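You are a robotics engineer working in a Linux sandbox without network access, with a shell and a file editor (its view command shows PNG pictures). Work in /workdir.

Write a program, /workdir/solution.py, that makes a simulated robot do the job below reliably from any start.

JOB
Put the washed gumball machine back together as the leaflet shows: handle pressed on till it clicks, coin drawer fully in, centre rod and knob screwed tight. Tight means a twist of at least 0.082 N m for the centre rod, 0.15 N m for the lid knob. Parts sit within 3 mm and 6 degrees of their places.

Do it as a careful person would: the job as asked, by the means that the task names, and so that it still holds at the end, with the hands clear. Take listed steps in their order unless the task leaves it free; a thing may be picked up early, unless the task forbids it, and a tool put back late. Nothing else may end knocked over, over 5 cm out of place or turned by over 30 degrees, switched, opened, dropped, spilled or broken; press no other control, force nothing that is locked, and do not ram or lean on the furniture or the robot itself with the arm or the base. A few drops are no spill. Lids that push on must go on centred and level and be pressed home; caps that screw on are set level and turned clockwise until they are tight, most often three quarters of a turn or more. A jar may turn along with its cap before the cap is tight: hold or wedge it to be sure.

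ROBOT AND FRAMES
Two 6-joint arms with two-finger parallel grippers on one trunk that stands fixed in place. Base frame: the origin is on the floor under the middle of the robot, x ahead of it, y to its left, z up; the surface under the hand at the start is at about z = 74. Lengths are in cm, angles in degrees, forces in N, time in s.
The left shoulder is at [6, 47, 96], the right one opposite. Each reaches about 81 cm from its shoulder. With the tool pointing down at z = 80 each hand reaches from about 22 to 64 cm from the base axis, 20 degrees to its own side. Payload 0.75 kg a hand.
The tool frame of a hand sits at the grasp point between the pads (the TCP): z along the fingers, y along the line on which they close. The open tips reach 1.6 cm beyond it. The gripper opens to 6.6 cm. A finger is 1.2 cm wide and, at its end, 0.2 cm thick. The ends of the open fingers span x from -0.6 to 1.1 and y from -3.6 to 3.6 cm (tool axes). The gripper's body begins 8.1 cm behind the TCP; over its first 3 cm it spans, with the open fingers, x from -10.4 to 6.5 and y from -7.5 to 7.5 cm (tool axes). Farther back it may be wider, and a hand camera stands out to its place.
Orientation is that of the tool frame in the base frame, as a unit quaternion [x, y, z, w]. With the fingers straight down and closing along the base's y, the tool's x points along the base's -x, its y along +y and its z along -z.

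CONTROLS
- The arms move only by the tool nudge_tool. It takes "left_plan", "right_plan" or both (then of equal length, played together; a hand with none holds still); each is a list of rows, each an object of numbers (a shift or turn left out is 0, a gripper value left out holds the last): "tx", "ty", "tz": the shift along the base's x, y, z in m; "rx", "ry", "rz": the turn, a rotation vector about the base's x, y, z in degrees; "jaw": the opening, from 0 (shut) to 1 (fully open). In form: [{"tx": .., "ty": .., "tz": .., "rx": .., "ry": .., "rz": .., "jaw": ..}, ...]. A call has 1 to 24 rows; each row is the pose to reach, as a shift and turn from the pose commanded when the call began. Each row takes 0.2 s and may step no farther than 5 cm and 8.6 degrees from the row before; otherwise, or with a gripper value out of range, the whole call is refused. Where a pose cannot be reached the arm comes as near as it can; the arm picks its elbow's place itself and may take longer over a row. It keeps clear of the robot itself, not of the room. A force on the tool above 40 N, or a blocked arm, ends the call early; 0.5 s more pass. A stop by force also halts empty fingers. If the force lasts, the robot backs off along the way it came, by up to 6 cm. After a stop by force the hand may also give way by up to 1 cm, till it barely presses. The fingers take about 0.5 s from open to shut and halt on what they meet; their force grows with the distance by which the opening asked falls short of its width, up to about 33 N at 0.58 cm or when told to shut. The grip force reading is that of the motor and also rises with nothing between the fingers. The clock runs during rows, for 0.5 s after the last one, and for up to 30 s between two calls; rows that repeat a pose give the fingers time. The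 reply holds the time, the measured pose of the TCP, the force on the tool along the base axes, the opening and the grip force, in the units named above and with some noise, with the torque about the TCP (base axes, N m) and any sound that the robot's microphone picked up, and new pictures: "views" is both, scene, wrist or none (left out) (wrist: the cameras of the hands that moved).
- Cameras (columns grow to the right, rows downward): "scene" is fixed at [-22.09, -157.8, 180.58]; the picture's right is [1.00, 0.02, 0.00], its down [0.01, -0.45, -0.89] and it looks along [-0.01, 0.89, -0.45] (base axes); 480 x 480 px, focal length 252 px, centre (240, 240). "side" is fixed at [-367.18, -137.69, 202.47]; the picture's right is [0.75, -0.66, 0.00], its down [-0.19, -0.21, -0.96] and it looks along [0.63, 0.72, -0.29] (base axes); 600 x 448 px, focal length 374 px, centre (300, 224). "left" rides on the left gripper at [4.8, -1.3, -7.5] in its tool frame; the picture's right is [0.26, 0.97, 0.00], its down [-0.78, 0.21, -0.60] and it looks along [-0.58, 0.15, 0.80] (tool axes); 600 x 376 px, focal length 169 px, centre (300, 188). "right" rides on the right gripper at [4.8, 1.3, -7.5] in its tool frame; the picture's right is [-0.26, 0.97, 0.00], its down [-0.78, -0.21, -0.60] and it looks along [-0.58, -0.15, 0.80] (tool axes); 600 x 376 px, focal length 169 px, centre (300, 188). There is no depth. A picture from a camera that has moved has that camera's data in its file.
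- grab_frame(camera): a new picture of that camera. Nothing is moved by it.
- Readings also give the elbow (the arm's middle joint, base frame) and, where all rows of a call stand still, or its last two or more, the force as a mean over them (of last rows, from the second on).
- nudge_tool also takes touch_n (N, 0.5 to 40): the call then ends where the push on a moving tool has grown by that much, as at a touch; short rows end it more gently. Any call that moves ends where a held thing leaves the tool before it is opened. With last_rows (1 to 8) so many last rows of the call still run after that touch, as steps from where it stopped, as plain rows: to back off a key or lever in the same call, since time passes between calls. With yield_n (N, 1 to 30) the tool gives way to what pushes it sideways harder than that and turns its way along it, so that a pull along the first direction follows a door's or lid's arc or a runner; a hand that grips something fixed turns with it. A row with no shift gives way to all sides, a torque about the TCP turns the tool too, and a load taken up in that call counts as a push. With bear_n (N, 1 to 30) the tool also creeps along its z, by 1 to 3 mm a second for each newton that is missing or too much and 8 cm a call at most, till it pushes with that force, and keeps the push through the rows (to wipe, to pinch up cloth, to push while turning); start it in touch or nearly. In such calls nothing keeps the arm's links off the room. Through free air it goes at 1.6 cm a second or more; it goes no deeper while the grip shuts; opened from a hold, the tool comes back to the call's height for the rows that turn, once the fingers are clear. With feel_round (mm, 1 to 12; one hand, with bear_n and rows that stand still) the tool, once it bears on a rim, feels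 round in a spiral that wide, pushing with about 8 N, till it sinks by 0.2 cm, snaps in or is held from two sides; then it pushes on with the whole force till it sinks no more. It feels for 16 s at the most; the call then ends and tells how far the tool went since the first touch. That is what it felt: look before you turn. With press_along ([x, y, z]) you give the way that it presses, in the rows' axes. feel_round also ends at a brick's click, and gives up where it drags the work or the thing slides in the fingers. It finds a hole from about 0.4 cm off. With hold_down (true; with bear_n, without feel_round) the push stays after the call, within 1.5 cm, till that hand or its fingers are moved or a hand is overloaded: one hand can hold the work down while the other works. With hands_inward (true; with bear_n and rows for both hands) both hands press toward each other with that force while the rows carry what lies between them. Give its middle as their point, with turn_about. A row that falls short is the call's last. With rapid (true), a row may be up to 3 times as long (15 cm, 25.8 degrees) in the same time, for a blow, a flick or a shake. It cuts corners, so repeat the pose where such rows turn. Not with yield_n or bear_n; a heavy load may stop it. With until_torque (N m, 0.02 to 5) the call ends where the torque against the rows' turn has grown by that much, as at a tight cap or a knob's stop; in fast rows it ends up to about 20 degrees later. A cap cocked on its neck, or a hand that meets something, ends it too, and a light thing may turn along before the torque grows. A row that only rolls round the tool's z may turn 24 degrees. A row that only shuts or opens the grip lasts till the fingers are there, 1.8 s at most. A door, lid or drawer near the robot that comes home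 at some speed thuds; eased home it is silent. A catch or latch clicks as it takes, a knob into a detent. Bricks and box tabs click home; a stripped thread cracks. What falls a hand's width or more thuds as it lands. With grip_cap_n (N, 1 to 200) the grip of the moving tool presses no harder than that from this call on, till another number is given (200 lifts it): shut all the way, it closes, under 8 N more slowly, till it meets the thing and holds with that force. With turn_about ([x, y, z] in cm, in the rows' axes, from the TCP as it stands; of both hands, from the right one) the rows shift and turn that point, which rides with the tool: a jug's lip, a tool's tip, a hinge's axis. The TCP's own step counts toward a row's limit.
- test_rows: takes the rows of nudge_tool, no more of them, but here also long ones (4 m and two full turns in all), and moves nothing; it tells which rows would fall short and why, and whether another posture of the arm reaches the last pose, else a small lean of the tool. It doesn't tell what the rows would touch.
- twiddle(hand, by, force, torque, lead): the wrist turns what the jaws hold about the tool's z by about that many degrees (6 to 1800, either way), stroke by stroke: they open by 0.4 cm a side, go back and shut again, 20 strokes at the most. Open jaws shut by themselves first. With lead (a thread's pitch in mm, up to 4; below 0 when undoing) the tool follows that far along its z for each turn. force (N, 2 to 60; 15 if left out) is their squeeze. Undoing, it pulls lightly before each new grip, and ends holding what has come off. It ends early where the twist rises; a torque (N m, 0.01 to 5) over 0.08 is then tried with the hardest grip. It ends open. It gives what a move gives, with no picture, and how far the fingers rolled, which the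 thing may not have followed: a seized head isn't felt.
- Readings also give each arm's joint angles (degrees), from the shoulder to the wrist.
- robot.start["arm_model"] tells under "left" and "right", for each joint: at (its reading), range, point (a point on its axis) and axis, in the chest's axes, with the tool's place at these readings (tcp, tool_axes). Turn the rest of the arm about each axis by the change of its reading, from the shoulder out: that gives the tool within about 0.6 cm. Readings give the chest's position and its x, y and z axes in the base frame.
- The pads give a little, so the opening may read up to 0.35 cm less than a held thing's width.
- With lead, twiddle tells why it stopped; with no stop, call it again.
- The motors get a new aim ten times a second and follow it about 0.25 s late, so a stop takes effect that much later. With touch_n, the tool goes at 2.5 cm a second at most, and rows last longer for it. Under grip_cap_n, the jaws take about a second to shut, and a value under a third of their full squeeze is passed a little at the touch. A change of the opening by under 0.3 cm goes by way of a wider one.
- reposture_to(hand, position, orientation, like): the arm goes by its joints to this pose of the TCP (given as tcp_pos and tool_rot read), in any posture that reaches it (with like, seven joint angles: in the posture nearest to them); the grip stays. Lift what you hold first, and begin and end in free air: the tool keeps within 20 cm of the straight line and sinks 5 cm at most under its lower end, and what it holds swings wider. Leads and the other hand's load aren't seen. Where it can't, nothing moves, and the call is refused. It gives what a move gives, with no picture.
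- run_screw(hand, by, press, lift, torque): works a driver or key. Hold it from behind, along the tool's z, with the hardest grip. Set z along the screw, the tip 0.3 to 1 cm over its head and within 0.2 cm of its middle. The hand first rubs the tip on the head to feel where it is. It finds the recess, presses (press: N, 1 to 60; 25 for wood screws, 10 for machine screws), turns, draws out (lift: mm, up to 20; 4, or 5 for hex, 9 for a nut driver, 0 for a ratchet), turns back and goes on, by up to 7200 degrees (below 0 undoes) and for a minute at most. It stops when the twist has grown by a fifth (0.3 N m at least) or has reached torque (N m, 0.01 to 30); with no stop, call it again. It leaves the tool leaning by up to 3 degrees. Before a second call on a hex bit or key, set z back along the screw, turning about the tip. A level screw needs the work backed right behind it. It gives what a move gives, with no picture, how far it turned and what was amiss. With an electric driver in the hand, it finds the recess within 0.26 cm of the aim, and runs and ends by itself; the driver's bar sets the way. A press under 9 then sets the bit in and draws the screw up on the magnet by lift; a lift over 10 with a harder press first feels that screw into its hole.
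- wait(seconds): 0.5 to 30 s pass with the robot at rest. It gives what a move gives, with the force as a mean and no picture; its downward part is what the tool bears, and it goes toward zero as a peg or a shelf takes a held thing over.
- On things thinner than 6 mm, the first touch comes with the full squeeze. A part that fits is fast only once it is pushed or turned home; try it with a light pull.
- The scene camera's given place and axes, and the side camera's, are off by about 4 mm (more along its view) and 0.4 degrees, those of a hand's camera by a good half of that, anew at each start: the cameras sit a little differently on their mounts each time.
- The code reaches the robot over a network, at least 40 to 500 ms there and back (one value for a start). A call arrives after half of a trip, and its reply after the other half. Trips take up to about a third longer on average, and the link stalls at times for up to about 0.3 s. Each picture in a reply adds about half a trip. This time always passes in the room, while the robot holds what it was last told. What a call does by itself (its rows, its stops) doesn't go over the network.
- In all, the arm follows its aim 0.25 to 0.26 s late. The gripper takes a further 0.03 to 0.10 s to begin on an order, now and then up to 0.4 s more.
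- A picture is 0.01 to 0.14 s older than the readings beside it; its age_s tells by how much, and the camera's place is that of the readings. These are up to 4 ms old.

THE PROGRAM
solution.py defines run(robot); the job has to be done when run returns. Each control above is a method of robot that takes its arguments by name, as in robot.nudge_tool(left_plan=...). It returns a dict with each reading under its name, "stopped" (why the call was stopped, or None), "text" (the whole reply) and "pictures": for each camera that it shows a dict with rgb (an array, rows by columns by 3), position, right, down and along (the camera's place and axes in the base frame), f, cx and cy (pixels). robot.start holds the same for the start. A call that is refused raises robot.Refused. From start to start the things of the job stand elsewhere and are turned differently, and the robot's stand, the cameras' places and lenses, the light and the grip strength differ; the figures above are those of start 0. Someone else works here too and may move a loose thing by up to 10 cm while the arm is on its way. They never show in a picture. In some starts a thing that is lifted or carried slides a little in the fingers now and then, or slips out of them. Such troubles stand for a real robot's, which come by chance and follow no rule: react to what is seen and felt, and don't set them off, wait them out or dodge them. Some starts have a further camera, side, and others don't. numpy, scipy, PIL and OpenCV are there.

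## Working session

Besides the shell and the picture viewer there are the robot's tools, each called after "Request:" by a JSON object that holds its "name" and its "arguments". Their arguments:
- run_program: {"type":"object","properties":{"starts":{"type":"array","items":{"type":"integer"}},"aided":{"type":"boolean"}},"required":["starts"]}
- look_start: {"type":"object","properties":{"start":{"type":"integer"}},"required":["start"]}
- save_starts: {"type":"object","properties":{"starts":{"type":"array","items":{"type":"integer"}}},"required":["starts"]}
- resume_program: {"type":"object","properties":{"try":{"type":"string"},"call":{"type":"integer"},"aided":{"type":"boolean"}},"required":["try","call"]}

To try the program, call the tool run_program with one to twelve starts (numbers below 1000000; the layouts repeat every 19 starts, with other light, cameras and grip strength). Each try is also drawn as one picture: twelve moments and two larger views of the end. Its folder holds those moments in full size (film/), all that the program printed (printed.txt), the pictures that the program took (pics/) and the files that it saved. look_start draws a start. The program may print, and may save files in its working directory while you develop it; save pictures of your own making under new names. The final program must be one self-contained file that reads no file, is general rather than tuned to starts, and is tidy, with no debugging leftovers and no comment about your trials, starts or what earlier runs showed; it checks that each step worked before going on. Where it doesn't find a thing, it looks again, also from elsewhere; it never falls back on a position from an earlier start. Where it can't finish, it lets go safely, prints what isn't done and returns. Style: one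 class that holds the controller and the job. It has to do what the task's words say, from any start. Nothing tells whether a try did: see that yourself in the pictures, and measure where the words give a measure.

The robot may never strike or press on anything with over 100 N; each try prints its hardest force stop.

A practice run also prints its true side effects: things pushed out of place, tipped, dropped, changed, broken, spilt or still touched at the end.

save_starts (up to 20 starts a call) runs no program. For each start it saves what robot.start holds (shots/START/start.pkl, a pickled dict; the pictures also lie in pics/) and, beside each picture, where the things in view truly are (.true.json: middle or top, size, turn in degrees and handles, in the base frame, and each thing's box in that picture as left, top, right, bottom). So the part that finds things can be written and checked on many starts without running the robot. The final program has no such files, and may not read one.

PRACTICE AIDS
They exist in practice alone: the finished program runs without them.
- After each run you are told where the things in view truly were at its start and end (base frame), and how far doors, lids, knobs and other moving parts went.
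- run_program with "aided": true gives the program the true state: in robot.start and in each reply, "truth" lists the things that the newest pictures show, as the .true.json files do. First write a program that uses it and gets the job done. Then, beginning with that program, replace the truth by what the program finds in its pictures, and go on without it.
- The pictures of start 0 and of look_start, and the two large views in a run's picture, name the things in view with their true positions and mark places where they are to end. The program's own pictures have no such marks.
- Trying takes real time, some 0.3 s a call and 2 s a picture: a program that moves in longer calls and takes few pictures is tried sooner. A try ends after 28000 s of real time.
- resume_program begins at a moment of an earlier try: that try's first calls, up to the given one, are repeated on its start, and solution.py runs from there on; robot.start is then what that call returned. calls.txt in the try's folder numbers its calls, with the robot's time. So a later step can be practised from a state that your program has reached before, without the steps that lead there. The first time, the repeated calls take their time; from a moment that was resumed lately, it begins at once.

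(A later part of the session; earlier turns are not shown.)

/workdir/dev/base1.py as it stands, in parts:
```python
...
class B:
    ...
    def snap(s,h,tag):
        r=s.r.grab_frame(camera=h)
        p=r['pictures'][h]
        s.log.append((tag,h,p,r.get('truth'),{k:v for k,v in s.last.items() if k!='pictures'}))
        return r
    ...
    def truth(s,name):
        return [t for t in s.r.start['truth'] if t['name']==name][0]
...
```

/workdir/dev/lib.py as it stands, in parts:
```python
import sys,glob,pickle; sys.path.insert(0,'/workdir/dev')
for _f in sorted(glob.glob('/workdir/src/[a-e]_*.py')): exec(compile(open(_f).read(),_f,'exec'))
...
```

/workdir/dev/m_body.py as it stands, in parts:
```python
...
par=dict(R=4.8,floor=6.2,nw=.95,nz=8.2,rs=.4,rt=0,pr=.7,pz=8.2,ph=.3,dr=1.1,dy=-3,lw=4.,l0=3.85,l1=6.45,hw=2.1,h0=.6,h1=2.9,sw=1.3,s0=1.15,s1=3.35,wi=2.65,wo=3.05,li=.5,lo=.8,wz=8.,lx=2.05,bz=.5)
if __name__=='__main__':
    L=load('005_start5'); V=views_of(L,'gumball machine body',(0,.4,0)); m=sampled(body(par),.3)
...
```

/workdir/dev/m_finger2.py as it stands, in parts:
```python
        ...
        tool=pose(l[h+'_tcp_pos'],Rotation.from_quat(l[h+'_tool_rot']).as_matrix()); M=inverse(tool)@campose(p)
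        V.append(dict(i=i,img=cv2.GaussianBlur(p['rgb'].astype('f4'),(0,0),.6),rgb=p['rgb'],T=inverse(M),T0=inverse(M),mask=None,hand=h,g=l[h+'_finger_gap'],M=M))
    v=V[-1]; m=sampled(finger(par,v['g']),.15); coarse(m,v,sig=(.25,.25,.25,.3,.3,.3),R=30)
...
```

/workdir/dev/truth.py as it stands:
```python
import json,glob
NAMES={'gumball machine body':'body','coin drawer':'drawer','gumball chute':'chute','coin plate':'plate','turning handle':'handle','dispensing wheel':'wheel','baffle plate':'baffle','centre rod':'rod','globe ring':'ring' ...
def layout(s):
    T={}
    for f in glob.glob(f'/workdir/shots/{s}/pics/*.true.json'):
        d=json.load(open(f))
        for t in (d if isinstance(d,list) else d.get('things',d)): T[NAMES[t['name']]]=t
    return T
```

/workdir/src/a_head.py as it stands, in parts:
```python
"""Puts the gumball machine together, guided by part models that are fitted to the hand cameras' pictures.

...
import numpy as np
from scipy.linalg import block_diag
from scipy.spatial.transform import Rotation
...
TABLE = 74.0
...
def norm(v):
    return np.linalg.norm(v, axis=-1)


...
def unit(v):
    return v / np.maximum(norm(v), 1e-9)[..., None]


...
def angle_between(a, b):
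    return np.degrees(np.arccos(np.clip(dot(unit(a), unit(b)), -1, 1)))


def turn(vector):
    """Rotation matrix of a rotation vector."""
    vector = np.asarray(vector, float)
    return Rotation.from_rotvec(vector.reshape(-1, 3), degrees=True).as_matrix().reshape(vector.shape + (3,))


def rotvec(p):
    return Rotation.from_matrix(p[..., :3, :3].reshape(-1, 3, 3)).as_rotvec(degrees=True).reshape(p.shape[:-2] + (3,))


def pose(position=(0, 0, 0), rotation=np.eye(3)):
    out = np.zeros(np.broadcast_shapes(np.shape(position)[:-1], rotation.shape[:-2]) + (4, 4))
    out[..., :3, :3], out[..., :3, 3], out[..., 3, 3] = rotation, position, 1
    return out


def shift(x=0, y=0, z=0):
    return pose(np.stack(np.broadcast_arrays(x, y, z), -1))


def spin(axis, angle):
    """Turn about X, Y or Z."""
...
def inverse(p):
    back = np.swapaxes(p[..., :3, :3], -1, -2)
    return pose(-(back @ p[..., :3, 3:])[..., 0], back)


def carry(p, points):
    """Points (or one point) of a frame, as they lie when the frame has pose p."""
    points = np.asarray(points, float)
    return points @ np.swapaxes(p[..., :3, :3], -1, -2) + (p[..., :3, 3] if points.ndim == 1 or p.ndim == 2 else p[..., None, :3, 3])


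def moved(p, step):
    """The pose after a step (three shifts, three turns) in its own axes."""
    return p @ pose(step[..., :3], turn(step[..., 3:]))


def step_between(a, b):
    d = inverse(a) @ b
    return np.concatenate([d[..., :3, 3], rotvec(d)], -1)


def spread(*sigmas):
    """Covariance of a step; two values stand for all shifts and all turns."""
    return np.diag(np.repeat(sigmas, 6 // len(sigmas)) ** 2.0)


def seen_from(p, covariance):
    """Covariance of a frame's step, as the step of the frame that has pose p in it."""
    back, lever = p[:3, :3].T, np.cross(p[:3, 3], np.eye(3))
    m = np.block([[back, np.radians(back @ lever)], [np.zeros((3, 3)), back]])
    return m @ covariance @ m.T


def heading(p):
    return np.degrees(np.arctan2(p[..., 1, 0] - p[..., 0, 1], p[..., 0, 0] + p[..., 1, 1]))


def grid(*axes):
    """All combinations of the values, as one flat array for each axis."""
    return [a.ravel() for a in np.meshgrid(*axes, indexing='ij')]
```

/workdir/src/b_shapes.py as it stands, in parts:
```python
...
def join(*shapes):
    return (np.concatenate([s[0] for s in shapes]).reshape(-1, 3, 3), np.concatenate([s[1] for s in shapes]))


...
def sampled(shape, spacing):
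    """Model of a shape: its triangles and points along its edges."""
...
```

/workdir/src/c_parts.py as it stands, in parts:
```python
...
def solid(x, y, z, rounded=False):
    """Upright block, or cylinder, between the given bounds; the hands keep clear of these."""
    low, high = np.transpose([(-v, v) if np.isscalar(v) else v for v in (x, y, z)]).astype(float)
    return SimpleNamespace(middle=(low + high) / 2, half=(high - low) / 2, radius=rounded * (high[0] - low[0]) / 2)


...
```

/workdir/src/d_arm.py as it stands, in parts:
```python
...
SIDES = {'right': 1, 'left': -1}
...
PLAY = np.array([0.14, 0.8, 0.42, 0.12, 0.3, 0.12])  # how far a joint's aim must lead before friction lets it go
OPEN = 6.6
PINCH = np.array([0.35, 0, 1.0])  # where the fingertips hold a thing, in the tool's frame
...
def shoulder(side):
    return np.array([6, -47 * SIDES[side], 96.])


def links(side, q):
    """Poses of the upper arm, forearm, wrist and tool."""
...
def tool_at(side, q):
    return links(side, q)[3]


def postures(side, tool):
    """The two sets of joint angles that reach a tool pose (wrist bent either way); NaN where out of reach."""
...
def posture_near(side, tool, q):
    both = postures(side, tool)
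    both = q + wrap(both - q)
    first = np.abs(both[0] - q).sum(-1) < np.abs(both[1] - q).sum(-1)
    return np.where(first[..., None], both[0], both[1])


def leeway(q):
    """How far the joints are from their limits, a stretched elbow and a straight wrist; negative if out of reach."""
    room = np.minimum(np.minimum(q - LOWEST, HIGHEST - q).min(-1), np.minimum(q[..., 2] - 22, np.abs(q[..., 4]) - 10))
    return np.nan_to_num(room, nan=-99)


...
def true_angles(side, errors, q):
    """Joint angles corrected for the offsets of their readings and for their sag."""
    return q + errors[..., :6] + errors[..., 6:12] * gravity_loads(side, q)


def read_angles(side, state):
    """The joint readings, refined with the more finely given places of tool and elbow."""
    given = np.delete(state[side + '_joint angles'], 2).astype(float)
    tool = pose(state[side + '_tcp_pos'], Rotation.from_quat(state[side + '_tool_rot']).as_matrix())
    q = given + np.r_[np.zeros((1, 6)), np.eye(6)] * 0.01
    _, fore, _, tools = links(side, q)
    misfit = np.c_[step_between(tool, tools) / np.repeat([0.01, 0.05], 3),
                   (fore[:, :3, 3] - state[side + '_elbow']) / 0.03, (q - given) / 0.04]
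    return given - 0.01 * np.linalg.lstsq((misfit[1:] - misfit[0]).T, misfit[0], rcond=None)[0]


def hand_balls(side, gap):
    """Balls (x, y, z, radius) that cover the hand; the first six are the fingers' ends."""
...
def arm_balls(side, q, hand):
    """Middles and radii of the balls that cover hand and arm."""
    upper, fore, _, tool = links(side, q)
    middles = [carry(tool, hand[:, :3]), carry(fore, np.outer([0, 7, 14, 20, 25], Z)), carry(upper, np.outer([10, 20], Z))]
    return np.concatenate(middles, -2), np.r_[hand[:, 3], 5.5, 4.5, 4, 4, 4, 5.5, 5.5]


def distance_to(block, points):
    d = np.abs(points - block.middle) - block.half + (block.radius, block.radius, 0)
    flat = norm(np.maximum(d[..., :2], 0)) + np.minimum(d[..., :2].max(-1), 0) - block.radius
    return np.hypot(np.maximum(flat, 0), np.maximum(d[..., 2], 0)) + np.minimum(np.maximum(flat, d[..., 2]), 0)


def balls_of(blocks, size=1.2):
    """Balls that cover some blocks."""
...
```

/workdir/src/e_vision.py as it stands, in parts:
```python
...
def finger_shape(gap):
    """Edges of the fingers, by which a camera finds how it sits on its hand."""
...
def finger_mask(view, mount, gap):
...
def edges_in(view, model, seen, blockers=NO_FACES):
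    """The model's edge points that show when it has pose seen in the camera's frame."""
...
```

View /tmp/a.png

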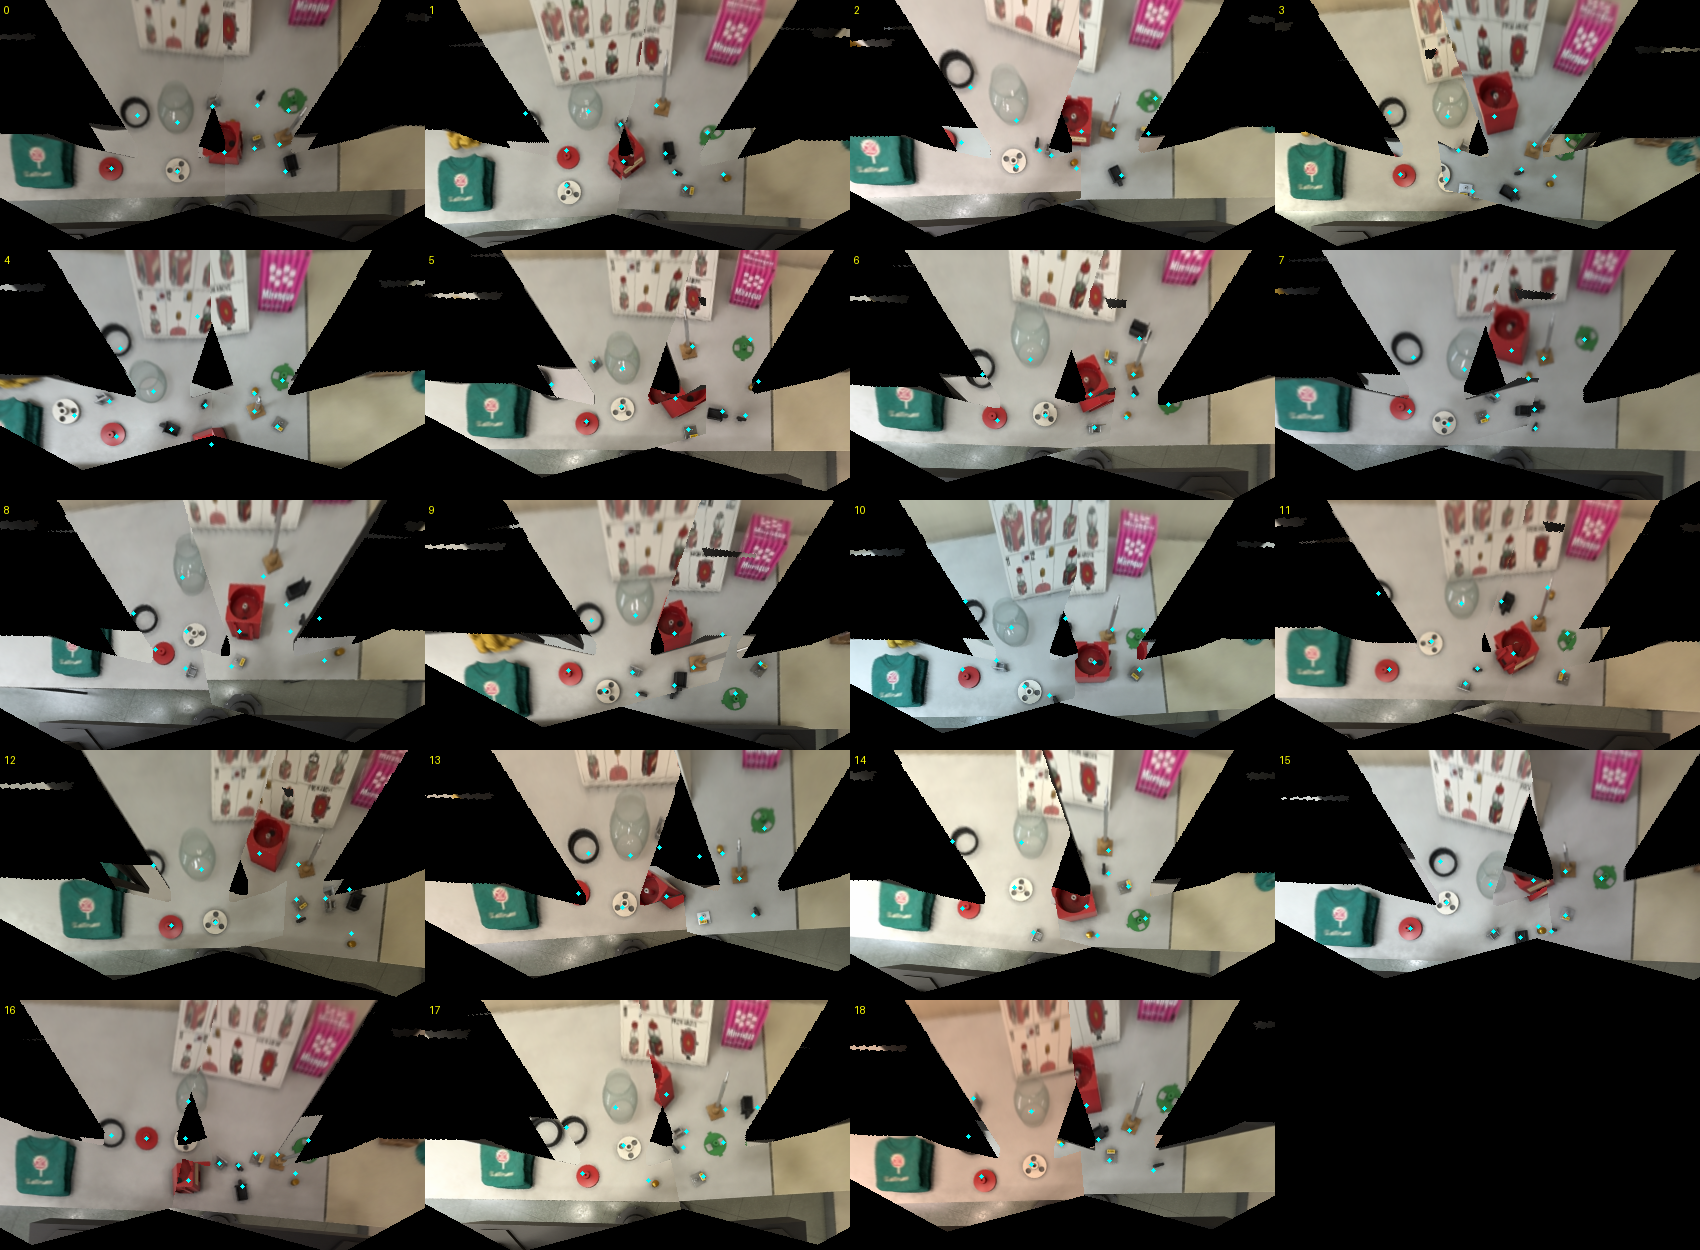

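```bash
cd /workdir && export OMP_NUM_THREADS=1 && sed -i 's/^from scipy.linalg import block_diag/from scipy.sparse.csgraph import dijkstra/' src/a_head.py && cat > src/g_core.py <<'E'


# ---------------------------------------------------------------- the controller and the job

ARM_DOUBT = np.r_[1.5, 1.5, 1.5, 3, 3, 3, 0, 0.05, 0.3, 0.5, 0.5, 0, 0.04, 0.04, 0.06, 0.2, 0.2, 0.2] + 1e-4
READING_NOISE = spread(0.04, 0.15)
PARKED = np.array([5, -35, 105, 0, 90, 0.])


class Assembler:
    """Finds the parts, calibrates the arms on them, and assembles the machine. A step that fails raises RuntimeError."""

    def __init__(self, robot):
        self.robot = robot
        self.random = np.random.default_rng(1)
        self.arms = {side: SimpleNamespace(side=side, errors=slice(18 * k, 18 * k + 18), lead=np.zeros(6), held=None)
                     for k, side in enumerate(SIDES)}
        self.take_readings(robot.start)
        self.guess = np.r_[np.zeros(36), TABLE]
        self.guess_doubt = np.r_[ARM_DOUBT, ARM_DOUBT, 0.3]
        self.estimate, self.covariance = self.guess.copy(), np.diag(self.guess_doubt ** 2)
        self.sightings, self.spots, self.fitted = [], {}, []
        self.machine = PARTS['body'].model
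        for arm in self.arms.values():
            self.find_mount(arm, robot.start['pictures'][arm.side])

    # ------------------------------------------------------------ readings and plain moves

    def take_readings(self, reply):
        self.reply = reply
        for side, arm in self.arms.items():
            arm.read, arm.gap = read_angles(side, reply), reply[side + '_finger_gap']

    def angles(self, arm, read=None):
        return true_angles(arm.side, self.estimate[arm.errors], arm.read if read is None else read)

    def readings_for(self, arm, q):
        return q - (self.angles(arm, q) - q)

    def tool(self, arm):
        return tool_at(arm.side, self.angles(arm))

    def other(self, arm):
        return next(a for a in self.arms.values() if a is not arm)

    def send(self, arm, aims, gap=None, pressing=False, **options):
        """One call whose rows aim the joints at these readings. Keeps track of how far the aim leads the arm."""
        before = arm.read
        origin, poses = tool_at(arm.side, before + arm.lead), tool_at(arm.side, aims)
        steps = np.c_[(poses[:, :3, 3] - origin[:3, 3]) / 100, rotvec(poses @ inverse(origin))]
        rows = [dict(zip(('tx', 'ty', 'tz', 'rx', 'ry', 'rz'), step.tolist())) for step in steps]
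        if gap is not None:
            rows[0]['jaw'] = float(np.clip(gap / OPEN, 0, 1))
        self.take_readings(self.robot.nudge_tool(**{arm.side + '_plan': rows}, **options))
        arm.lead = aims[-1] - arm.read
        if self.reply['stopped'] or not pressing:
            went = arm.read - before
            dragged = (np.abs(went) > 0.25) & (went * arm.lead > 0)
            arm.lead = np.where(dragged, np.sign(went) * PLAY, np.clip(arm.lead, -PLAY, PLAY))

    def follow(self, arm, path, gap=None, pressing=False):
        """Moves through rows of joint angles, each aim leading by the friction that the joint has to overcome."""
        aims, lead = self.readings_for(arm, path), arm.lead
        for aim, step in zip(aims, np.diff(np.r_[[self.angles(arm)], path], axis=0)):
            lead = np.clip(lead + step * PLAY / 0.04, -PLAY, PLAY)
            aim += lead
        for rows in np.array_split(aims, -(-len(aims) // 24)):
            self.send(arm, rows, gap, pressing)
            if self.reply['stopped']:
                return False
        return True

    def paced(self, arm, corners, pace):
        """Rows along a line through joint space, at most pace cm apart, that start and end gently."""
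        part = np.linspace(0, 1, 41)[1:, None]
        q = np.concatenate([corners[:1]] + [a + part * (b - a) for a, b in zip(corners, corners[1:])])
        tools = tool_at(arm.side, q)
        steps = step_between(tools[:-1], tools[1:])
        rows = np.max([norm(steps[:, :3]) / pace, norm(steps[:, 3:]) / min(2 * pace, 6.5),
                       np.abs(np.diff(q, axis=0)).max(1) / 8], 0)
        rows = np.r_[0, np.cumsum(rows + 1e-9)]
        count = int(np.ceil(rows[-1])) + 2 * (rows[-1] > 1.5)
        speed = np.minimum(np.minimum(np.arange(1, count + 1), np.arange(count, 0, -1)) / 3, 1)
        at = np.cumsum(speed) / speed.sum() * rows[-1]
        return np.stack([np.interp(at, rows, joint) for joint in q.T], 1)

    def line(self, arm, start, end, q=None):
        """Joint angles along a straight line of the tool."""
        step = step_between(start, end)
        count = int(max(norm(step[:3]) / 2, norm(step[3:]) / 6)) + 2
        path = [self.angles(arm) if q is None else q]
        for tool in moved(start, np.linspace(0, 1, count)[:, None] * step):
            path.append(posture_near(arm.side, tool, path[-1]))
        return np.array(path[1:])

    def slide(self, arm, tool, pace=1.5, gap=None):
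        """Moves the tool along a straight line through free air."""
        path = self.line(arm, self.tool(arm), tool)
        if leeway(path).min() < -9:
            raise RuntimeError('a short move lies out of reach')
        self.follow(arm, self.paced(arm, path, pace), gap)

    def settle(self, arm, tool, point=PINCH, within=0.05, tries=7):
        """Corrects the tool's pose till a point of it (tool frame) lies within the given distance."""
        weights = np.repeat([1 / within, 1 / 0.6], 3)
        for _ in range(tries):
            q = self.angles(arm)
            miss = step_between(tool_at(arm.side, q + np.r_[np.zeros((1, 6)), np.eye(6)]) @ pose(point), tool @ pose(point))
            if norm(miss[0, :3]) < within and norm(miss[0, 3:]) < 0.9:
                break
            slope, effort = (miss[0] - miss[1:]).T * weights[:, None], np.diag([0.1, 0.3, 0.3, 0.3, 0.3, 0.3])
            for stiff in (1e4, 0):
                step = np.linalg.solve(slope.T @ slope + effort + np.diag([0, stiff, 0, 0, 0, 0]), slope.T @ (miss[0] * weights))
                if norm((miss[0] * weights - slope @ step)[3:]) < 1.1:
                    break
            step = np.where(np.abs(step) < 0.025, 0, step)
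            self.follow(arm, self.paced(arm, np.array([q, q + step]), 1.5))

    def grip(self, arm, gap, force=200):
        """Opens or shuts the fingers without moving the arm."""
        self.send(arm, np.tile(arm.read + arm.lead, (3, 1)), gap, pressing=True, grip_cap_n=force)

    # ------------------------------------------------------------ calibration
    # The unknowns are each arm's errors, the table's height and the spots (x, y, heading) where parts were seen.

    def new_spot(self, name, place, doubt=(2, 2, 30), lie=None):
        """From now on the part counts as lying about at this pose; earlier sightings stay with its old spot."""
        if lie is None:
            lie = self.spots[name].lie if name in self.spots else np.eye(4)
        flat = place @ inverse(lie)
        values = [flat[0, 3], flat[1, 3], heading(flat)]
        self.spots[name] = SimpleNamespace(at=len(self.estimate) + np.arange(3), lie=lie)
        self.guess, self.estimate = np.r_[self.guess, values], np.r_[self.estimate, values]
        self.guess_doubt = np.r_[self.guess_doubt, doubt]
        self.covariance = np.pad(self.covariance, (0, 3))
        self.covariance[-3:, -3:] = np.diag(np.square(doubt))

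    def where(self, name):
        if name in self.fitted:
            return self.where('body') @ PARTS[name].seat
        x, y, angle = self.estimate[self.spots[name].at]
        return shift(x, y, self.estimate[36]) @ spin(Z, angle) @ self.spots[name].lie

    def camera(self, view):
        arm = self.arms[view.side]
        return moved(tool_at(arm.side, self.angles(arm, view.read)) @ arm.mount, self.estimate[arm.errors][12:])

    def mount(self, arm):
        return moved(arm.mount, self.estimate[arm.errors][12:])

    def expected(self, arm, read, at, lie):
        """Poses of spots in the camera's frame, their slopes by the unknowns that matter, and those unknowns."""
        unknowns = np.c_[np.tile(np.r_[arm.errors, 36], (len(at), 1)), at]
        v = self.estimate[unknowns] + np.r_[np.zeros((1, 22)), np.eye(22)][:, None] * 0.01
        camera = moved(tool_at(arm.side, true_angles(arm.side, v, read)) @ arm.mount, v[..., 12:18])
        seen = inverse(camera) @ shift(v[..., 19], v[..., 20], v[..., 18]) @ spin(Z, v[..., 21]) @ lie
        return seen[0], np.moveaxis(step_between(seen[0], seen[1:]), 0, -1) / 0.01, unknowns

    def foresee(self, arm, read, name):
        """Where a part should show in the camera's frame at these readings, and the doubt of that."""
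        spot = self.spots[name]
        seen, slope, unknowns = self.expected(arm, read, np.tile(spot.at, (len(read), 1)), spot.lie)
        return seen, slope @ self.covariance[np.ix_(unknowns[0], unknowns[0])] @ np.swapaxes(slope, 1, 2)

    def record(self, view, name, found):
        noise = seen_from(found.seen, READING_NOISE)
        knowledge = found.knowledge @ np.linalg.inv(np.eye(6) + noise @ found.knowledge)
        self.sightings.append(SimpleNamespace(side=view.side, read=view.read, spot=self.spots[name], seen=found.seen,
                                              knowledge=(knowledge + knowledge.T) / 2))
        for _ in range(3):
            self.improve_estimate()

    def improve_estimate(self):
        """One robust Gauss-Newton step over all sightings."""
        normal = np.diag(self.guess_doubt ** -2.0)
        pull = normal @ (self.guess - self.estimate)
        for arm in self.arms.values():
            own = [s for s in self.sightings if s.side == arm.side]
            if not own:
                continue
            seen, slopes, unknowns = self.expected(arm, *(np.array(v) for v in zip(*[(s.read, s.spot.at, s.spot.lie) for s in own])))
            misses = step_between(seen, np.array([s.seen for s in own]))
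            for s, slope, index, miss in zip(own, slopes, unknowns, misses):
                s.misfit = miss @ s.knowledge @ miss
                weight = s.knowledge / (1 + getattr(s, 'tried', 0) * s.misfit / 25)
                s.tried = 1
                normal[np.ix_(index, index)] += slope.T @ weight @ slope
                pull[index] += slope.T @ weight @ miss
        self.covariance = np.linalg.inv(normal)
        self.estimate = self.estimate + self.covariance @ pull

    # ------------------------------------------------------------ looking

    def view_of(self, arm, picture):
        return SimpleNamespace(side=arm.side, read=arm.read, focal=picture['f'], centre=np.array([picture['cx'], picture['cy']]) - 0.5,
                               image=cv2.GaussianBlur(picture['rgb'].astype(np.float32), (0, 0), 0.6),
                               mask=np.zeros(picture['rgb'].shape[:2], np.uint8))

    def find_mount(self, arm, picture):
        axes = Rotation.from_matrix(np.c_[picture['right'], picture['down'], picture['along']]).as_matrix()
        tool = inverse(pose(picture['position'], axes)) @ tool_at(arm.side, arm.read)
        found = fit(self.view_of(arm, picture), sampled(finger_shape(arm.gap), 0.15), tool, seen_from(tool, spread(0.25, 0.2)))
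        arm.mount = inverse(found.seen if found.score > 0.5 else tool)

    def picture(self, arm):
        view = self.view_of(arm, self.robot.grab_frame(camera=arm.side)['pictures'][arm.side])
        view.mask = finger_mask(view, self.mount(arm), arm.gap)
        return view

    def blockers(self, view, name):
        """Triangles, in the camera's frame, of the other parts that may stand in front of this one."""
        arm, back = self.arms[view.side], inverse(self.camera(view))
        faces = [NO_FACES]
        if arm.held not in (None, name):
            faces.append(carry(inverse(self.mount(arm)) @ arm.hold, PARTS[arm.held].model['faces']))
        target = (inverse(self.mount(arm)) @ arm.hold if arm.held == name else back @ self.where(name))[:3, 3]
        for other in self.lying():
            seen = back @ self.where(other)
            if other != name and norm(np.cross(seen[:3, 3], unit(target))) < 14 and seen[2, 3] < target[2] + 12:
                faces.append(carry(seen, self.model_of(other)['faces']))
        return np.concatenate(faces)

    def model_of(self, name):
        return self.machine if name == 'body' else PARTS[name].model

    def lying(self):
        """The parts that lie on the table."""
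        held = [arm.held for arm in self.arms.values()]
        return [name for name in self.spots if name not in held and name not in self.fitted]

    def measure(self, view, name):
        """Fits a part on the table in a picture. Tells whether it is where it was expected."""
        seen, doubt = (v[0] for v in self.foresee(self.arms[view.side], view.read[None], name))
        found = fit(view, self.model_of(name), seen, 2 * (doubt + seen_from(seen, READING_NOISE)), self.blockers(view, name))
        if found.worth > 0.35:
            self.record(view, name, found)
        return found.worth > 0.35

    def measure_held(self, view, doubt):
        """Fits the held part; doubt is the covariance of its pose about the fingertips, in the tool's axes."""
        arm = self.arms[view.side]
        mount = self.mount(arm)
        found = fit(view, self.model_of(arm.held), inverse(mount) @ arm.hold, seen_from(pose(-PINCH) @ arm.hold, doubt),
                    self.blockers(view, arm.held))
        if found.worth > 0.3:
            arm.hold = mount @ found.seen
        return found.worth > 0.3

    # ------------------------------------------------------------ keeping clear

    def obstacles(self, skip=()):
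        """Blocks with their poses: the robot's trunk, whatever stands behind the parts, and the parts."""
        names = [name for name in self.lying() + self.fitted if name not in skip]
        blocks = [(np.eye(4), solid((-30, 15), 70, (0, 97))), (self.backdrop, solid((0, 60), 100, 60))]
        return blocks + [(self.where(name), block) for name in names for block in PARTS[name].solids]

    def balls(self, arm, gap=None):
        """Balls that cover the hand and what it holds, in the tool's frame."""
        balls = hand_balls(arm.side, arm.gap if gap is None else gap)
        if arm.held:
            load = balls_of(PARTS[arm.held].solids)
            balls = np.r_[balls, np.c_[carry(arm.hold, load[:, :3]), load[:, 3]]]
        return balls

    def clearance(self, arm, q, balls, obstacles, alone=False):
        """For each posture, the middles of the arm's balls and how far each is from touching anything."""
        middles, radii = arm_balls(arm.side, q, balls)
        room = middles[..., 2] - self.estimate[36]
        low, high = middles.reshape(-1, 3).min(0), middles.reshape(-1, 3).max(0)
        for k, (place, block) in enumerate(obstacles):
            middle = carry(place, block.middle)
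            if norm(middle - np.clip(middle, low, high)) < norm(block.half) + 9:
                count = len(balls) if k == 0 else len(radii)
                room[..., :count] = np.minimum(room[..., :count], distance_to(block, carry(inverse(place), middles[..., :count, :])))
        if not alone:
            other = self.other(arm)
            theirs, sizes = arm_balls(other.side, self.angles(other), self.balls(other))
            near = norm(theirs - np.clip(theirs, low, high)) < 16
            if near.any():
                room = np.minimum(room, (norm(middles[..., None, :] - theirs[near]) - sizes[near]).min(-1) - 1)
        return middles, room - radii

    def route(self, arm, goal, balls):
        """Corners of a free path through joint space, found in a road map whose roads are checked as needed."""
        start, obstacles = self.angles(arm), self.obstacles()
        ends, end_room = self.clearance(arm, np.array([start, goal]), balls, obstacles)
        margin = np.where(balls_are_fine(balls), 1.8, 2.5)
        lean = angle_between(tool_at(arm.side, np.array([start, goal]))[:, :3, :3] @ arm.hold[:3, 2], Z).max() if arm.held else 0

        def free(q):
            middles, room = self.clearance(arm, q, balls, obstacles)
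            needed = np.minimum(margin, (end_room - 0.15 + 0.15 * norm(middles[:, None] - ends)).min(1))
            upright = arm.held not in TOP_HEAVY or angle_between(tool_at(arm.side, q)[:, :3, :3] @ arm.hold[:3, 2], Z) < lean + 15
            return (room >= needed).all(1) & upright

        tools = tool_at(arm.side, np.array([start, goal]))
        nodes = [start, goal]
        for part, up, back in product((0, 0.33, 0.67, 1), (0, 3, 7, 12, 18, 26), (0, 7, 15)):
            q = start + part * (goal - start)
            tool = pose(tools[0, :3, 3] + part * (tools[1, :3, 3] - tools[0, :3, 3]), tool_at(arm.side, q)[:3, :3])
            if arm.held in TOP_HEAVY and lean < 20:
                top = tool[:3, :3] @ arm.hold[:3, 2]
                tool[:3, :3] = turn(np.degrees(np.cross(top, Z))) @ tool[:3, :3]
            tool[:3, 3] += up * Z + back * unit((shoulder(arm.side) - tool[:3, 3]) * (1, 1, 0))
            nodes.append(posture_near(arm.side, tool, q))
        part = self.random.random((120, 1))
        nodes = np.r_[nodes, start + part * (goal - start) + self.random.normal((0, -15, 0, 0, 0, 0), (15, 15, 20, 25, 25, 30), (120, 6))]
        nodes = np.r_[nodes[:2], [q for q in nodes[2:] if leeway(q) > 1] or np.zeros((0, 6))]
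        nodes = nodes[free(nodes) | (np.arange(len(nodes)) < 2)]
        roads = norm((nodes[:, None] - nodes) * (1, 1, 0.8, 0.4, 0.5, 0.3)) + 6 + 25 * (np.outer(nodes[:, 4], nodes[:, 4]) < 0)
        checked = set()
        for _ in range(400):
            way, before = [1], dijkstra(roads, indices=0, return_predecessors=True)[1]
            if before[1] < 0:
                break
            while way[-1]:
                way.append(before[way[-1]])
            for a, b in zip(way, way[1:]):
                if (a, b) not in checked:
                    count = int(roads[a, b] / 1.5) + 2
                    if not free(np.linspace(nodes[a], nodes[b], count)[1:-1]).all():
                        roads[a, b] = roads[b, a] = 0
                        break
                    checked.add((a, b))
            else:
                return nodes[way[::-1]]
        raise RuntimeError('no free way for the %s arm' % arm.side)

    def travel(self, arm, goal, gap=None):
        """Takes the arm to a posture by a free path."""
        for _ in range(3):
            corners = self.route(arm, goal, self.balls(arm, max(arm.gap, gap or 0)))
            flips = np.flatnonzero(corners[1:, 4] * corners[:-1, 4] < 0) + 1
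            for k, leg in enumerate(np.split(corners, flips)):
                if k:
                    self.flip_wrist(arm, leg[0])
                if len(leg) > 1 and not self.follow(arm, self.paced(arm, np.r_[[self.angles(arm)], leg[1:]], 2.5 if arm.held else 3.5), gap):
                    break
            if np.abs(self.angles(arm) - goal).max() < 8:
                return
        raise RuntimeError('the %s arm did not get where it was sent' % arm.side)

    def flip_wrist(self, arm, q):
        """Passes through the straight wrist, which rows of tool poses cannot describe."""
        aim = self.readings_for(arm, q)
        tool = tool_at(arm.side, aim)
        try:
            self.take_readings(self.robot.reposture_to(
                hand=arm.side, position=tool[:3, 3].tolist(), orientation=Rotation.from_matrix(tool[:3, :3]).as_quat().tolist(),
                like=np.insert(aim, 2, 0).tolist()))
        except self.robot.Refused:
            raise RuntimeError('the %s wrist cannot be turned over' % arm.side) from None
        arm.lead = np.clip(aim - arm.read, -PLAY, PLAY)

    def park(self, arm):
        if np.abs(self.angles(arm) - PARKED).max() > 8:
            self.travel(arm, PARKED)

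    def effort(self, arm, q):
        """Cost of a posture: the way there, and lack of room for the joints."""
        return (0.02 * norm((q - self.angles(arm)) * (1, 1, 1, 0.6, 0.6, 0.5)) + 3 * np.exp(-np.maximum(leeway(q), 0) / 8)
                + 3 * (q[..., 4] < 0) + 0.00015 * q[..., 3] ** 2)

    def viewpoints(self, arm, target, distances, slopes, azimuths=np.arange(0, 360, 30), margin=2.0):
        """Postures from which the camera has the target in the free part of its picture, and their lines of sight."""
        distance, slope, azimuth, roll = grid(distances, slopes, azimuths, np.arange(0, 360, 30))
        camera = pose(target) @ spin(Z, azimuth) @ spin(Y, 90 + np.array(slope)) @ spin(Z, roll) @ shift(z=-distance)
        tools = camera @ spin(X, -24) @ inverse(self.mount(arm))
        q = postures(arm.side, tools)[0]
        good = np.flatnonzero((leeway(q) > 4) & (tools[:, 2, 2] < -0.2))
        if len(good):
            good = good[self.clearance(arm, q[good], self.balls(arm), self.obstacles())[1].min(1) > margin]
        return q[good], camera[good, :3, 3]
E
cat >> src/d_arm.py <<'E'


def balls_are_fine(balls):
    return np.r_[balls[:, 3] < 1.3, np.zeros(7, bool)]


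TOP_HEAVY = ('body', 'globe', 'rod', 'ring', 'wheel', 'baffle', 'lid')
E
cat > dev/devbase.py <<'E'


# ======== development only
import pickle, time, traceback
np.set_printoptions(precision=2, suppress=True, linewidth=220)
NAMES={'gumball machine body':'body','coin drawer':'drawer','gumball chute':'chute','coin plate':'plate','turning handle':'handle','dispensing wheel':'wheel','baffle plate':'baffle','centre rod':'rod','globe ring':'ring','gumball globe':'globe','globe lid':'lid','lid knob':'knob','rod rest':'rest','leaflet':'leaflet'}
_LOG=[]; _OUT=[]; _DEV=SimpleNamespace(me=None,calls=0,truth={},pics=0)
def note(*a):
    me=_DEV.me
    _OUT.append('[%d c%d p%d] '%(me.reply['time_s'] if me and hasattr(me,'reply') else 0,_DEV.calls,_DEV.pics)+' '.join(('%.2f'%x if isinstance(x,(float,np.floating)) else str(x)) for x in a))
def true_pose(t):
    n=NAMES[t['name']]
    return pose((t['centre'][0],t['centre'][1],t['foot_top_z'][0]))@spin(Z,t['yaw'])@shift(0,.4*(n=='body'))
class Spy:
    def __init__(s,robot): s.r=robot; s.start=robot.start; s.Refused=robot.Refused; s.keep(robot.start)
    def keep(s,r):
        for t in r.get('truth') or []: _DEV.truth[NAMES[t['name']]]=t
        _DEV.now={NAMES[t['name']]:t for t in r.get('truth') or []}
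    def __getattr__(s,k):
        def f(*a,**kw):
            _DEV.calls+=1
            r=getattr(s.r,k)(*a,**kw)
            if k=='grab_frame':
                s.keep(r); _DEV.pics+=1; _DEV.rgb=r['pictures'][kw['camera']]
            extra=[l for l in r['text'].split('\n') if l and not l.startswith(('time_s','left_','right_','chest','left joints','right joints','truth'))]
            if k!='grab_frame' and (extra or r['stopped']): note('  <%s>'%k,r['stopped'],'|',' / '.join(extra)[:400])
            return r
        return f
_fit=fit
def fit(view,model,expected,doubt,blockers=NO_FACES):
    t=time.process_time(); f=_fit(view,model,expected,doubt,blockers)
    me=_DEV.me; name=next((k for k,p in PARTS.items() if p.model is model),'machine' if model is getattr(me,'machine',None) else 'other')
    if hasattr(view,'entry'):
        view.entry['fits'].append(dict(name=name,fitted=list(me.fitted),expected=expected,doubt=doubt,seen=f.seen,score=f.score,worth=f.worth,uv=edges_in(view,model,f.seen,blockers).uv.astype('f4'),knowledge=f.knowledge))
    note('   fit',name,'pic',getattr(view,'number',-1),'score',f.score,'worth',f.worth,'share',f.share,'off',step_between(expected,f.seen),'sd',np.sqrt(np.diag(doubt)).round(1))
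    return f
class Dev(Assembler):
    def __init__(self,robot):
        _DEV.me=self; super().__init__(robot)
    def picture(self,arm):
        view=super().picture(arm); view.number=len(_LOG)
        view.entry=dict(side=arm.side,rgb=cv2.imencode('.png',_DEV.rgb['rgb'])[1],f=view.focal,centre=view.centre,read=view.read,gap=arm.gap,mount=self.mount(arm),camera=self.camera(view),truth=_DEV.now,fits=[],held=arm.held,hold=getattr(arm,'hold',None),call=_DEV.calls,lead=arm.lead.copy())
        _LOG.append(view.entry); return view
    def from_truth(self):
        for n,t in _DEV.truth.items():
            if n in PARTS and n not in self.spots: self.new_spot(n,true_pose(t),(.5,.5,4),lie=shift(z=.9*(n=='rod')))
    def tell(self,*names):
        for n in names:
            t=_DEV.now.get(n)
            if t: note('   truth',n,t['centre'],'yaw',t['yaw'],'tilt',t['tilt'],t['foot_top_z'])
def dev_run(robot,job):
    t0=time.time(); me=None
    try:
        me=Dev(Spy(robot)); job(me)
    except Exception: note(traceback.format_exc()[-900:]); print('EXC',traceback.format_exc()[-250:])
    note('real',time.time()-t0,'cpu',time.process_time())
    open('notes.txt','w').write('\n'.join(_OUT)+'\n')
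    pickle.dump(dict(log=_LOG,state=me and {k:v for k,v in me.__dict__.items() if k not in('robot','machine','reply','survey')}),open('log.pkl','wb'))
E
cat > dev/x1.py <<'E'
def job(me):
    me.backdrop=shift(72,0,74)@spin(Y,25)
    me.from_truth(); R,L=me.arms['right'],me.arms['left']
    me.park(L)
    for arm in (R,L):
        for k in range(7):
            target=carry(me.where('body'),(0,0,5))
            q,eyes=me.viewpoints(arm,target,[19,24,32],[35,50,65,80],margin=4 if k<2 else 2.5)
            pick=me.random.permutation(len(q))[:120]; q=q[pick]
            seen,doubt=me.foresee(arm,me.readings_for(arm,q),'body')
            gain=np.log(np.linalg.det(np.eye(6)+np.linalg.inv(np.array([seen_from(s,READING_NOISE)+spread(.02,.1) for s in seen]))@doubt))
            cost=me.effort(arm,q)-(gain if k else 0)+.15*norm(seen[:,:3,3])
            g=q[cost.argmin()]; me.travel(arm,g); note(arm.side,len(pick),'goal',g,'err',me.angles(arm)-g)
            v=me.picture(arm); me.from_truth(); me.measure(v,'body'); note(me.estimate[arm.errors])
        for k in range(5):
            T=me.tool(arm)@pose(me.random.normal(size=3)*.4); c=_DEV.calls
            me.settle(arm,T); note('settle',_DEV.calls-c,step_between(me.tool(arm)@pose(PINCH),T@pose(PINCH)))
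        me.park(arm)
    note([round(s.misfit,1) for s in me.sightings]); note(me.estimate[36:40]); me.tell('body')
def run(robot): dev_run(robot,job)
E
cat > dev/mk.sh <<'E'
#!/bin/bash
cd /workdir; cat src/[a-y]_*.py dev/devbase.py dev/$1.py > solution.py; python -c "import ast;ast.parse(open('solution.py').read())"
E
chmod +x dev/mk.sh; dev/mk.sh x1
cat > dev/fake.py <<'E'
# a kinematic stand-in for the robot, to catch slips in the code before a real try
import sys,pickle,os
src=open('/workdir/solution.py').read(); G={'__name__':'s'}; exec(compile(src,'solution.py','exec'),G); globals().update({k:v for k,v in G.items() if not k.startswith('__')})
sys.path.insert(0,'/workdir/dev'); from truth import layout
class Fake:
    class Refused(Exception): pass
    def __init__(s,n):
        s.start=pickle.load(open(f'/workdir/shots/{n}/start.pkl','rb')); s.start['truth']=list(layout(n).values())
        s.q={h:read_angles(h,s.start) for h in SIDES}; s.gap={h:6.6 for h in SIDES}; s.t=0
    def rep(s):
        r=dict(time_s=s.t,stopped=None,text='',truth=s.start['truth'])
        for h in SIDES:
            _,f,_,T=links(h,s.q[h]); r.update({h+'_tcp_pos':T[:3,3],h+'_tool_rot':Rotation.from_matrix(T[:3,:3]).as_quat(),h+'_elbow':f[:3,3],h+'_joint angles':np.insert(s.q[h],2,0),h+'_finger_gap':s.gap[h],h+'_contact_force':[0,0,0],h+'_moment':[0,0,0],h+'_grasp_force':0})
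        return r
    def nudge_tool(s,**kw):
        for h in SIDES:
            rows=kw.get(h+'_plan',[]); T0=last=tool_at(h,s.q[h]); assert len(rows)<=24
            for r in rows:
                T=pose(T0[:3,3]+100*np.array([r['tx'],r['ty'],r['tz']]),turn([r['rx'],r['ry'],r['rz']])@T0[:3,:3]); d=step_between(last,T); last=T
                assert norm(d[:3])<=5 and norm(d[3:])<=8.6,d
                s.q[h]=posture_near(h,T,s.q[h]); s.t+=.2
                if 'jaw' in r: s.gap[h]=r['jaw']*6.6
        return s.rep()
    def reposture_to(s,hand,position,orientation,like): s.q[hand]=np.delete(like,2); return s.rep()
    def grab_frame(s,camera): return dict(pictures=s.start['pictures'],text='',stopped=None,truth=s.start['truth'])
    def __getattr__(s,k): return lambda **kw:s.rep()
os.chdir('/tmp'); G['run'](Fake(int(sys.argv[1])))
E
time python dev/fake.py 0; cut -c1-200 /tmp/notes.txt | tail -12
```

```text
[32 c47 p13] left 120 goal [ 75.18  41.91  65.84 -44.91  67.08  76.67] err [-0.   -0.29  1.11  0.27 -0.12  0.34]
[32 c48 p14]    fit body pic 13 score 0.20 worth 0.19 share 0.62 off [ 2.42  3.41 -0.51  7.16 -2.76 -4.15] sd [2.9 3.9 3.3 5.5 4.  7.5]
[32 c48 p14] [0. 0. 0. 0. 0. 0. 0. 0. 0. 0. 0. 0. 0. 0. 0. 0. 0. 0.]
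[33 c50 p14] settle 2 [ 0.03  0.02  0.02  0.52 -0.1   0.03]
[33 c52 p14] settle 2 [ 0.01  0.    0.01  0.17 -0.    0.17]
[34 c55 p14] settle 3 [ 0.02  0.01  0.01  0.19 -0.01  0.01]
[34 c58 p14] settle 3 [ 0.02 -0.01 -0.01  0.1   0.    0.04]
[35 c62 p14] settle 4 [-0.   -0.    0.   -0.07  0.02  0.01]
[39 c63 p14] []
[39 c63 p14] [74.   43.96 -4.4  -8.  ]
[39 c63 p14]    truth body [43.9, -4.8, 78.5] yaw -8.00 tilt 0 [74.0, 83.0]
[39 c63 p14] real 11.10 cpu 11.80
real	0m13.254s
user	0m7.328s
sys	0m4.597s
```

Request:
{"name": "run_program", "arguments": {"starts": [0,7,9], "aided": true}}

```text
start 0: the program ran to its end; ended at 136 s after 88 calls; force stops 0; side effects: none; picture: runs/008_start0/film.png
truly, at the start (base frame, cm): gumball machine body middle [43.9, -4.8, 78.5], turned -8.0 degrees; coin drawer middle [36.2, -29.2, 75.3], turned -167.0 degrees; gumball chute middle [62.3, 0.1, 75.7], turned 102.0 degrees; coin plate middle [45.8, -16.7, 74.8], turned -74.0 degrees; dispensing wheel middle [36.5, 14.1, 75.0], turned -152.0 degrees; baffle plate middle [61.0, -30.3, 74.7], turned 98.0 degrees; globe ring middle [58.9, 29.9, 74.8], turned 136.0 degrees; gumball globe middle [55.9, 14.1, 79.0], turned 1.0 degrees; globe lid middle [37.7, 40.3, 75.1], turned 162.0 degrees; turning handle middle [62.7, -18.0, 75.2], turned 129.0 degrees; centre rod middle [47.3, -26.9, 81.9], turned -68.0 degrees; rod rest middle [47.3, -26.9, 75.5], turned -68.0 degrees
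truly, at the end (base frame, cm): gumball machine body middle [43.9, -4.8, 78.5], turned -8.0 degrees; coin drawer middle [36.2, -29.2, 75.3], turned -167.0 degrees; gumball chute middle [62.3, 0.1, 75.7], turned 102.0 degrees; coin plate middle [45.8, -16.7, 74.8], turned -74.0 degrees; dispensing wheel middle [36.5, 14.1, 75.0], turned -152.0 degrees; baffle plate middle [61.0, -30.3, 74.7], turned 98.0 degrees; globe ring middle [58.9, 29.9, 74.8], turned 136.0 degrees; gumball globe middle [55.9, 14.1, 79.0], turned 1.0 degrees; globe lid middle [37.7, 40.3, 75.1], turned 162.0 degrees; turning handle middle [62.7, -18.0, 75.2], turned 129.0 degrees; centre rod middle [47.3, -26.9, 81.9], turned -68.0 degrees; lid knob middle [53.7, -7.2, 74.9], turned 40.0 degrees

start 7: the program ran to its end; ended at 11 s after 3 calls; force stops 0; side effects: none; picture: runs/008_start7/film.png
truly, at the start (base frame, cm): gumball machine body middle [64.7, -9.7, 78.5], turned 76.0 degrees; coin drawer middle [41.4, -18.8, 75.3], turned -89.0 degrees; gumball chute middle [46.7, -4.0, 75.7], turned 61.0 degrees; coin plate middle [38.2, 0.0, 74.8], turned 108.0 degrees; dispensing wheel middle [35.1, 15.4, 75.0], turned -178.0 degrees; baffle plate middle [69.3, -38.7, 74.7], turned 28.0 degrees; globe ring middle [61.9, 29.8, 74.8], turned -124.0 degrees; gumball globe middle [57.3, 9.2, 79.0], turned -166.0 degrees; globe lid middle [40.3, 31.4, 75.1], turned -34.0 degrees; turning handle middle [33.7, -19.0, 75.2], turned 156.0 degrees; centre rod middle [61.5, -22.5, 81.9], turned -75.0 degrees; lid knob middle [53.6, -16.3, 74.9], turned 85.0 degrees
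truly, at the end (base frame, cm): gumball machine body middle [64.7, -9.7, 78.5], turned 76.0 degrees; coin drawer middle [41.4, -18.8, 75.3], turned -89.0 degrees; gumball chute middle [46.7, -4.0, 75.7], turned 61.0 degrees; coin plate middle [38.2, 0.0, 74.8], turned 108.0 degrees; dispensing wheel middle [35.1, 15.4, 75.0], turned -178.0 degrees; baffle plate middle [69.3, -38.7, 74.7], turned 28.0 degrees; globe ring middle [61.9, 29.8, 74.8], turned -124.0 degrees; gumball globe middle [57.3, 9.2, 79.0], turned -166.0 degrees; globe lid middle [40.3, 31.4, 75.1], turned -34.0 degrees; turning handle middle [33.7, -19.0, 75.2], turned 156.0 degrees; centre rod middle [61.5, -22.5, 81.9], turned -75.0 degrees; lid knob middle [53.6, -16.3, 74.9], turned 85.0 degrees; rod rest middle [61.5, -22.5, 75.5], turned -75.0 degrees; leaflet middle [89.1, -7.5, 87.3], turned -80.0 degrees; folded teal t-shirt middle [42.1, 59.0, 77.1], turned -89.0 degrees
EXC V.rgb=r['pictures'][kw['camera']]
    ~~~~~~^^^
  File "solution.py", line 1040, in keep
    for t in r.get('truth') or []: _DEV.truth[NAMES[t['name']]]=t
                                              ~~~~~^^^^^^^^^^^
KeyError: 'folded teal t-shirt'

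start 9: the program ran to its end; ended at 10 s after 3 calls; force stops 0; side effects: none; picture: runs/008_start9/film.png
truly, at the start (base frame, cm): gumball machine body middle [51.8, -14.8, 78.5], turned 20.0 degrees; coin drawer middle [30.9, -14.7, 75.3], turned 174.0 degrees; gumball chute middle [36.0, 2.1, 75.7], turned -116.0 degrees; coin plate middle [39.4, -49.0, 74.8], turned -129.0 degrees; dispensing wheel middle [29.0, 13.2, 75.0], turned -31.0 degrees; baffle plate middle [27.5, -39.3, 74.7], turned 106.0 degrees; globe ring middle [57.0, 18.4, 74.8], turned -18.0 degrees; gumball globe middle [58.8, 0.9, 79.0], turned 92.0 degrees; globe lid middle [36.7, 27.5, 75.1], turned -97.0 degrees; turning handle middle [27.3, -0.1, 75.2], turned 73.0 degrees; centre rod middle [37.9, -22.3, 81.9], turned -85.0 degrees; lid knob middle [51.4, -34.1, 74.9], turned 64.0 degrees; rod rest middle [37.9, -22.3, 75.5], turned -85.0 degrees
truly, at the end (base frame, cm): gumball machine body middle [51.8, -14.8, 78.5], turned 20.0 degrees; coin drawer middle [30.9, -14.7, 75.3], turned 174.0 degrees; gumball chute middle [36.0, 2.1, 75.7], turned -116.0 degrees; coin plate middle [39.4, -49.0, 74.8], turned -129.0 degrees; dispensing wheel middle [29.0, 13.2, 75.0], turned -31.0 degrees; baffle plate middle [27.5, -39.3, 74.7], turned 106.0 degrees; globe ring middle [57.0, 18.4, 74.8], turned -18.0 degrees; gumball globe middle [58.8, 0.9, 79.0], turned 92.0 degrees; globe lid middle [36.7, 27.5, 75.1], turned -97.0 degrees; turning handle middle [27.3, -0.1, 75.2], turned 73.0 degrees; centre rod middle [37.9, -22.3, 81.9], turned -85.0 degrees; lid knob middle [51.4, -34.1, 74.9], turned 64.0 degrees; rod rest middle [37.9, -22.3, 75.5], turned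 -85.0 degrees; leaflet middle [80.3, -12.0, 87.3], turned -89.0 degrees; folded teal t-shirt middle [32.1, 54.0, 77.1], turned -89.0 degrees; folded teal t-shirt middle [32.0, 53.2, 75.0], turned -91.0 degrees
EXC V.rgb=r['pictures'][kw['camera']]
    ~~~~~~^^^
  File "solution.py", line 1040, in keep
    for t in r.get('truth') or []: _DEV.truth[NAMES[t['name']]]=t
                                              ~~~~~^^^^^^^^^^^
KeyError: 'folded teal t-shirt'
```

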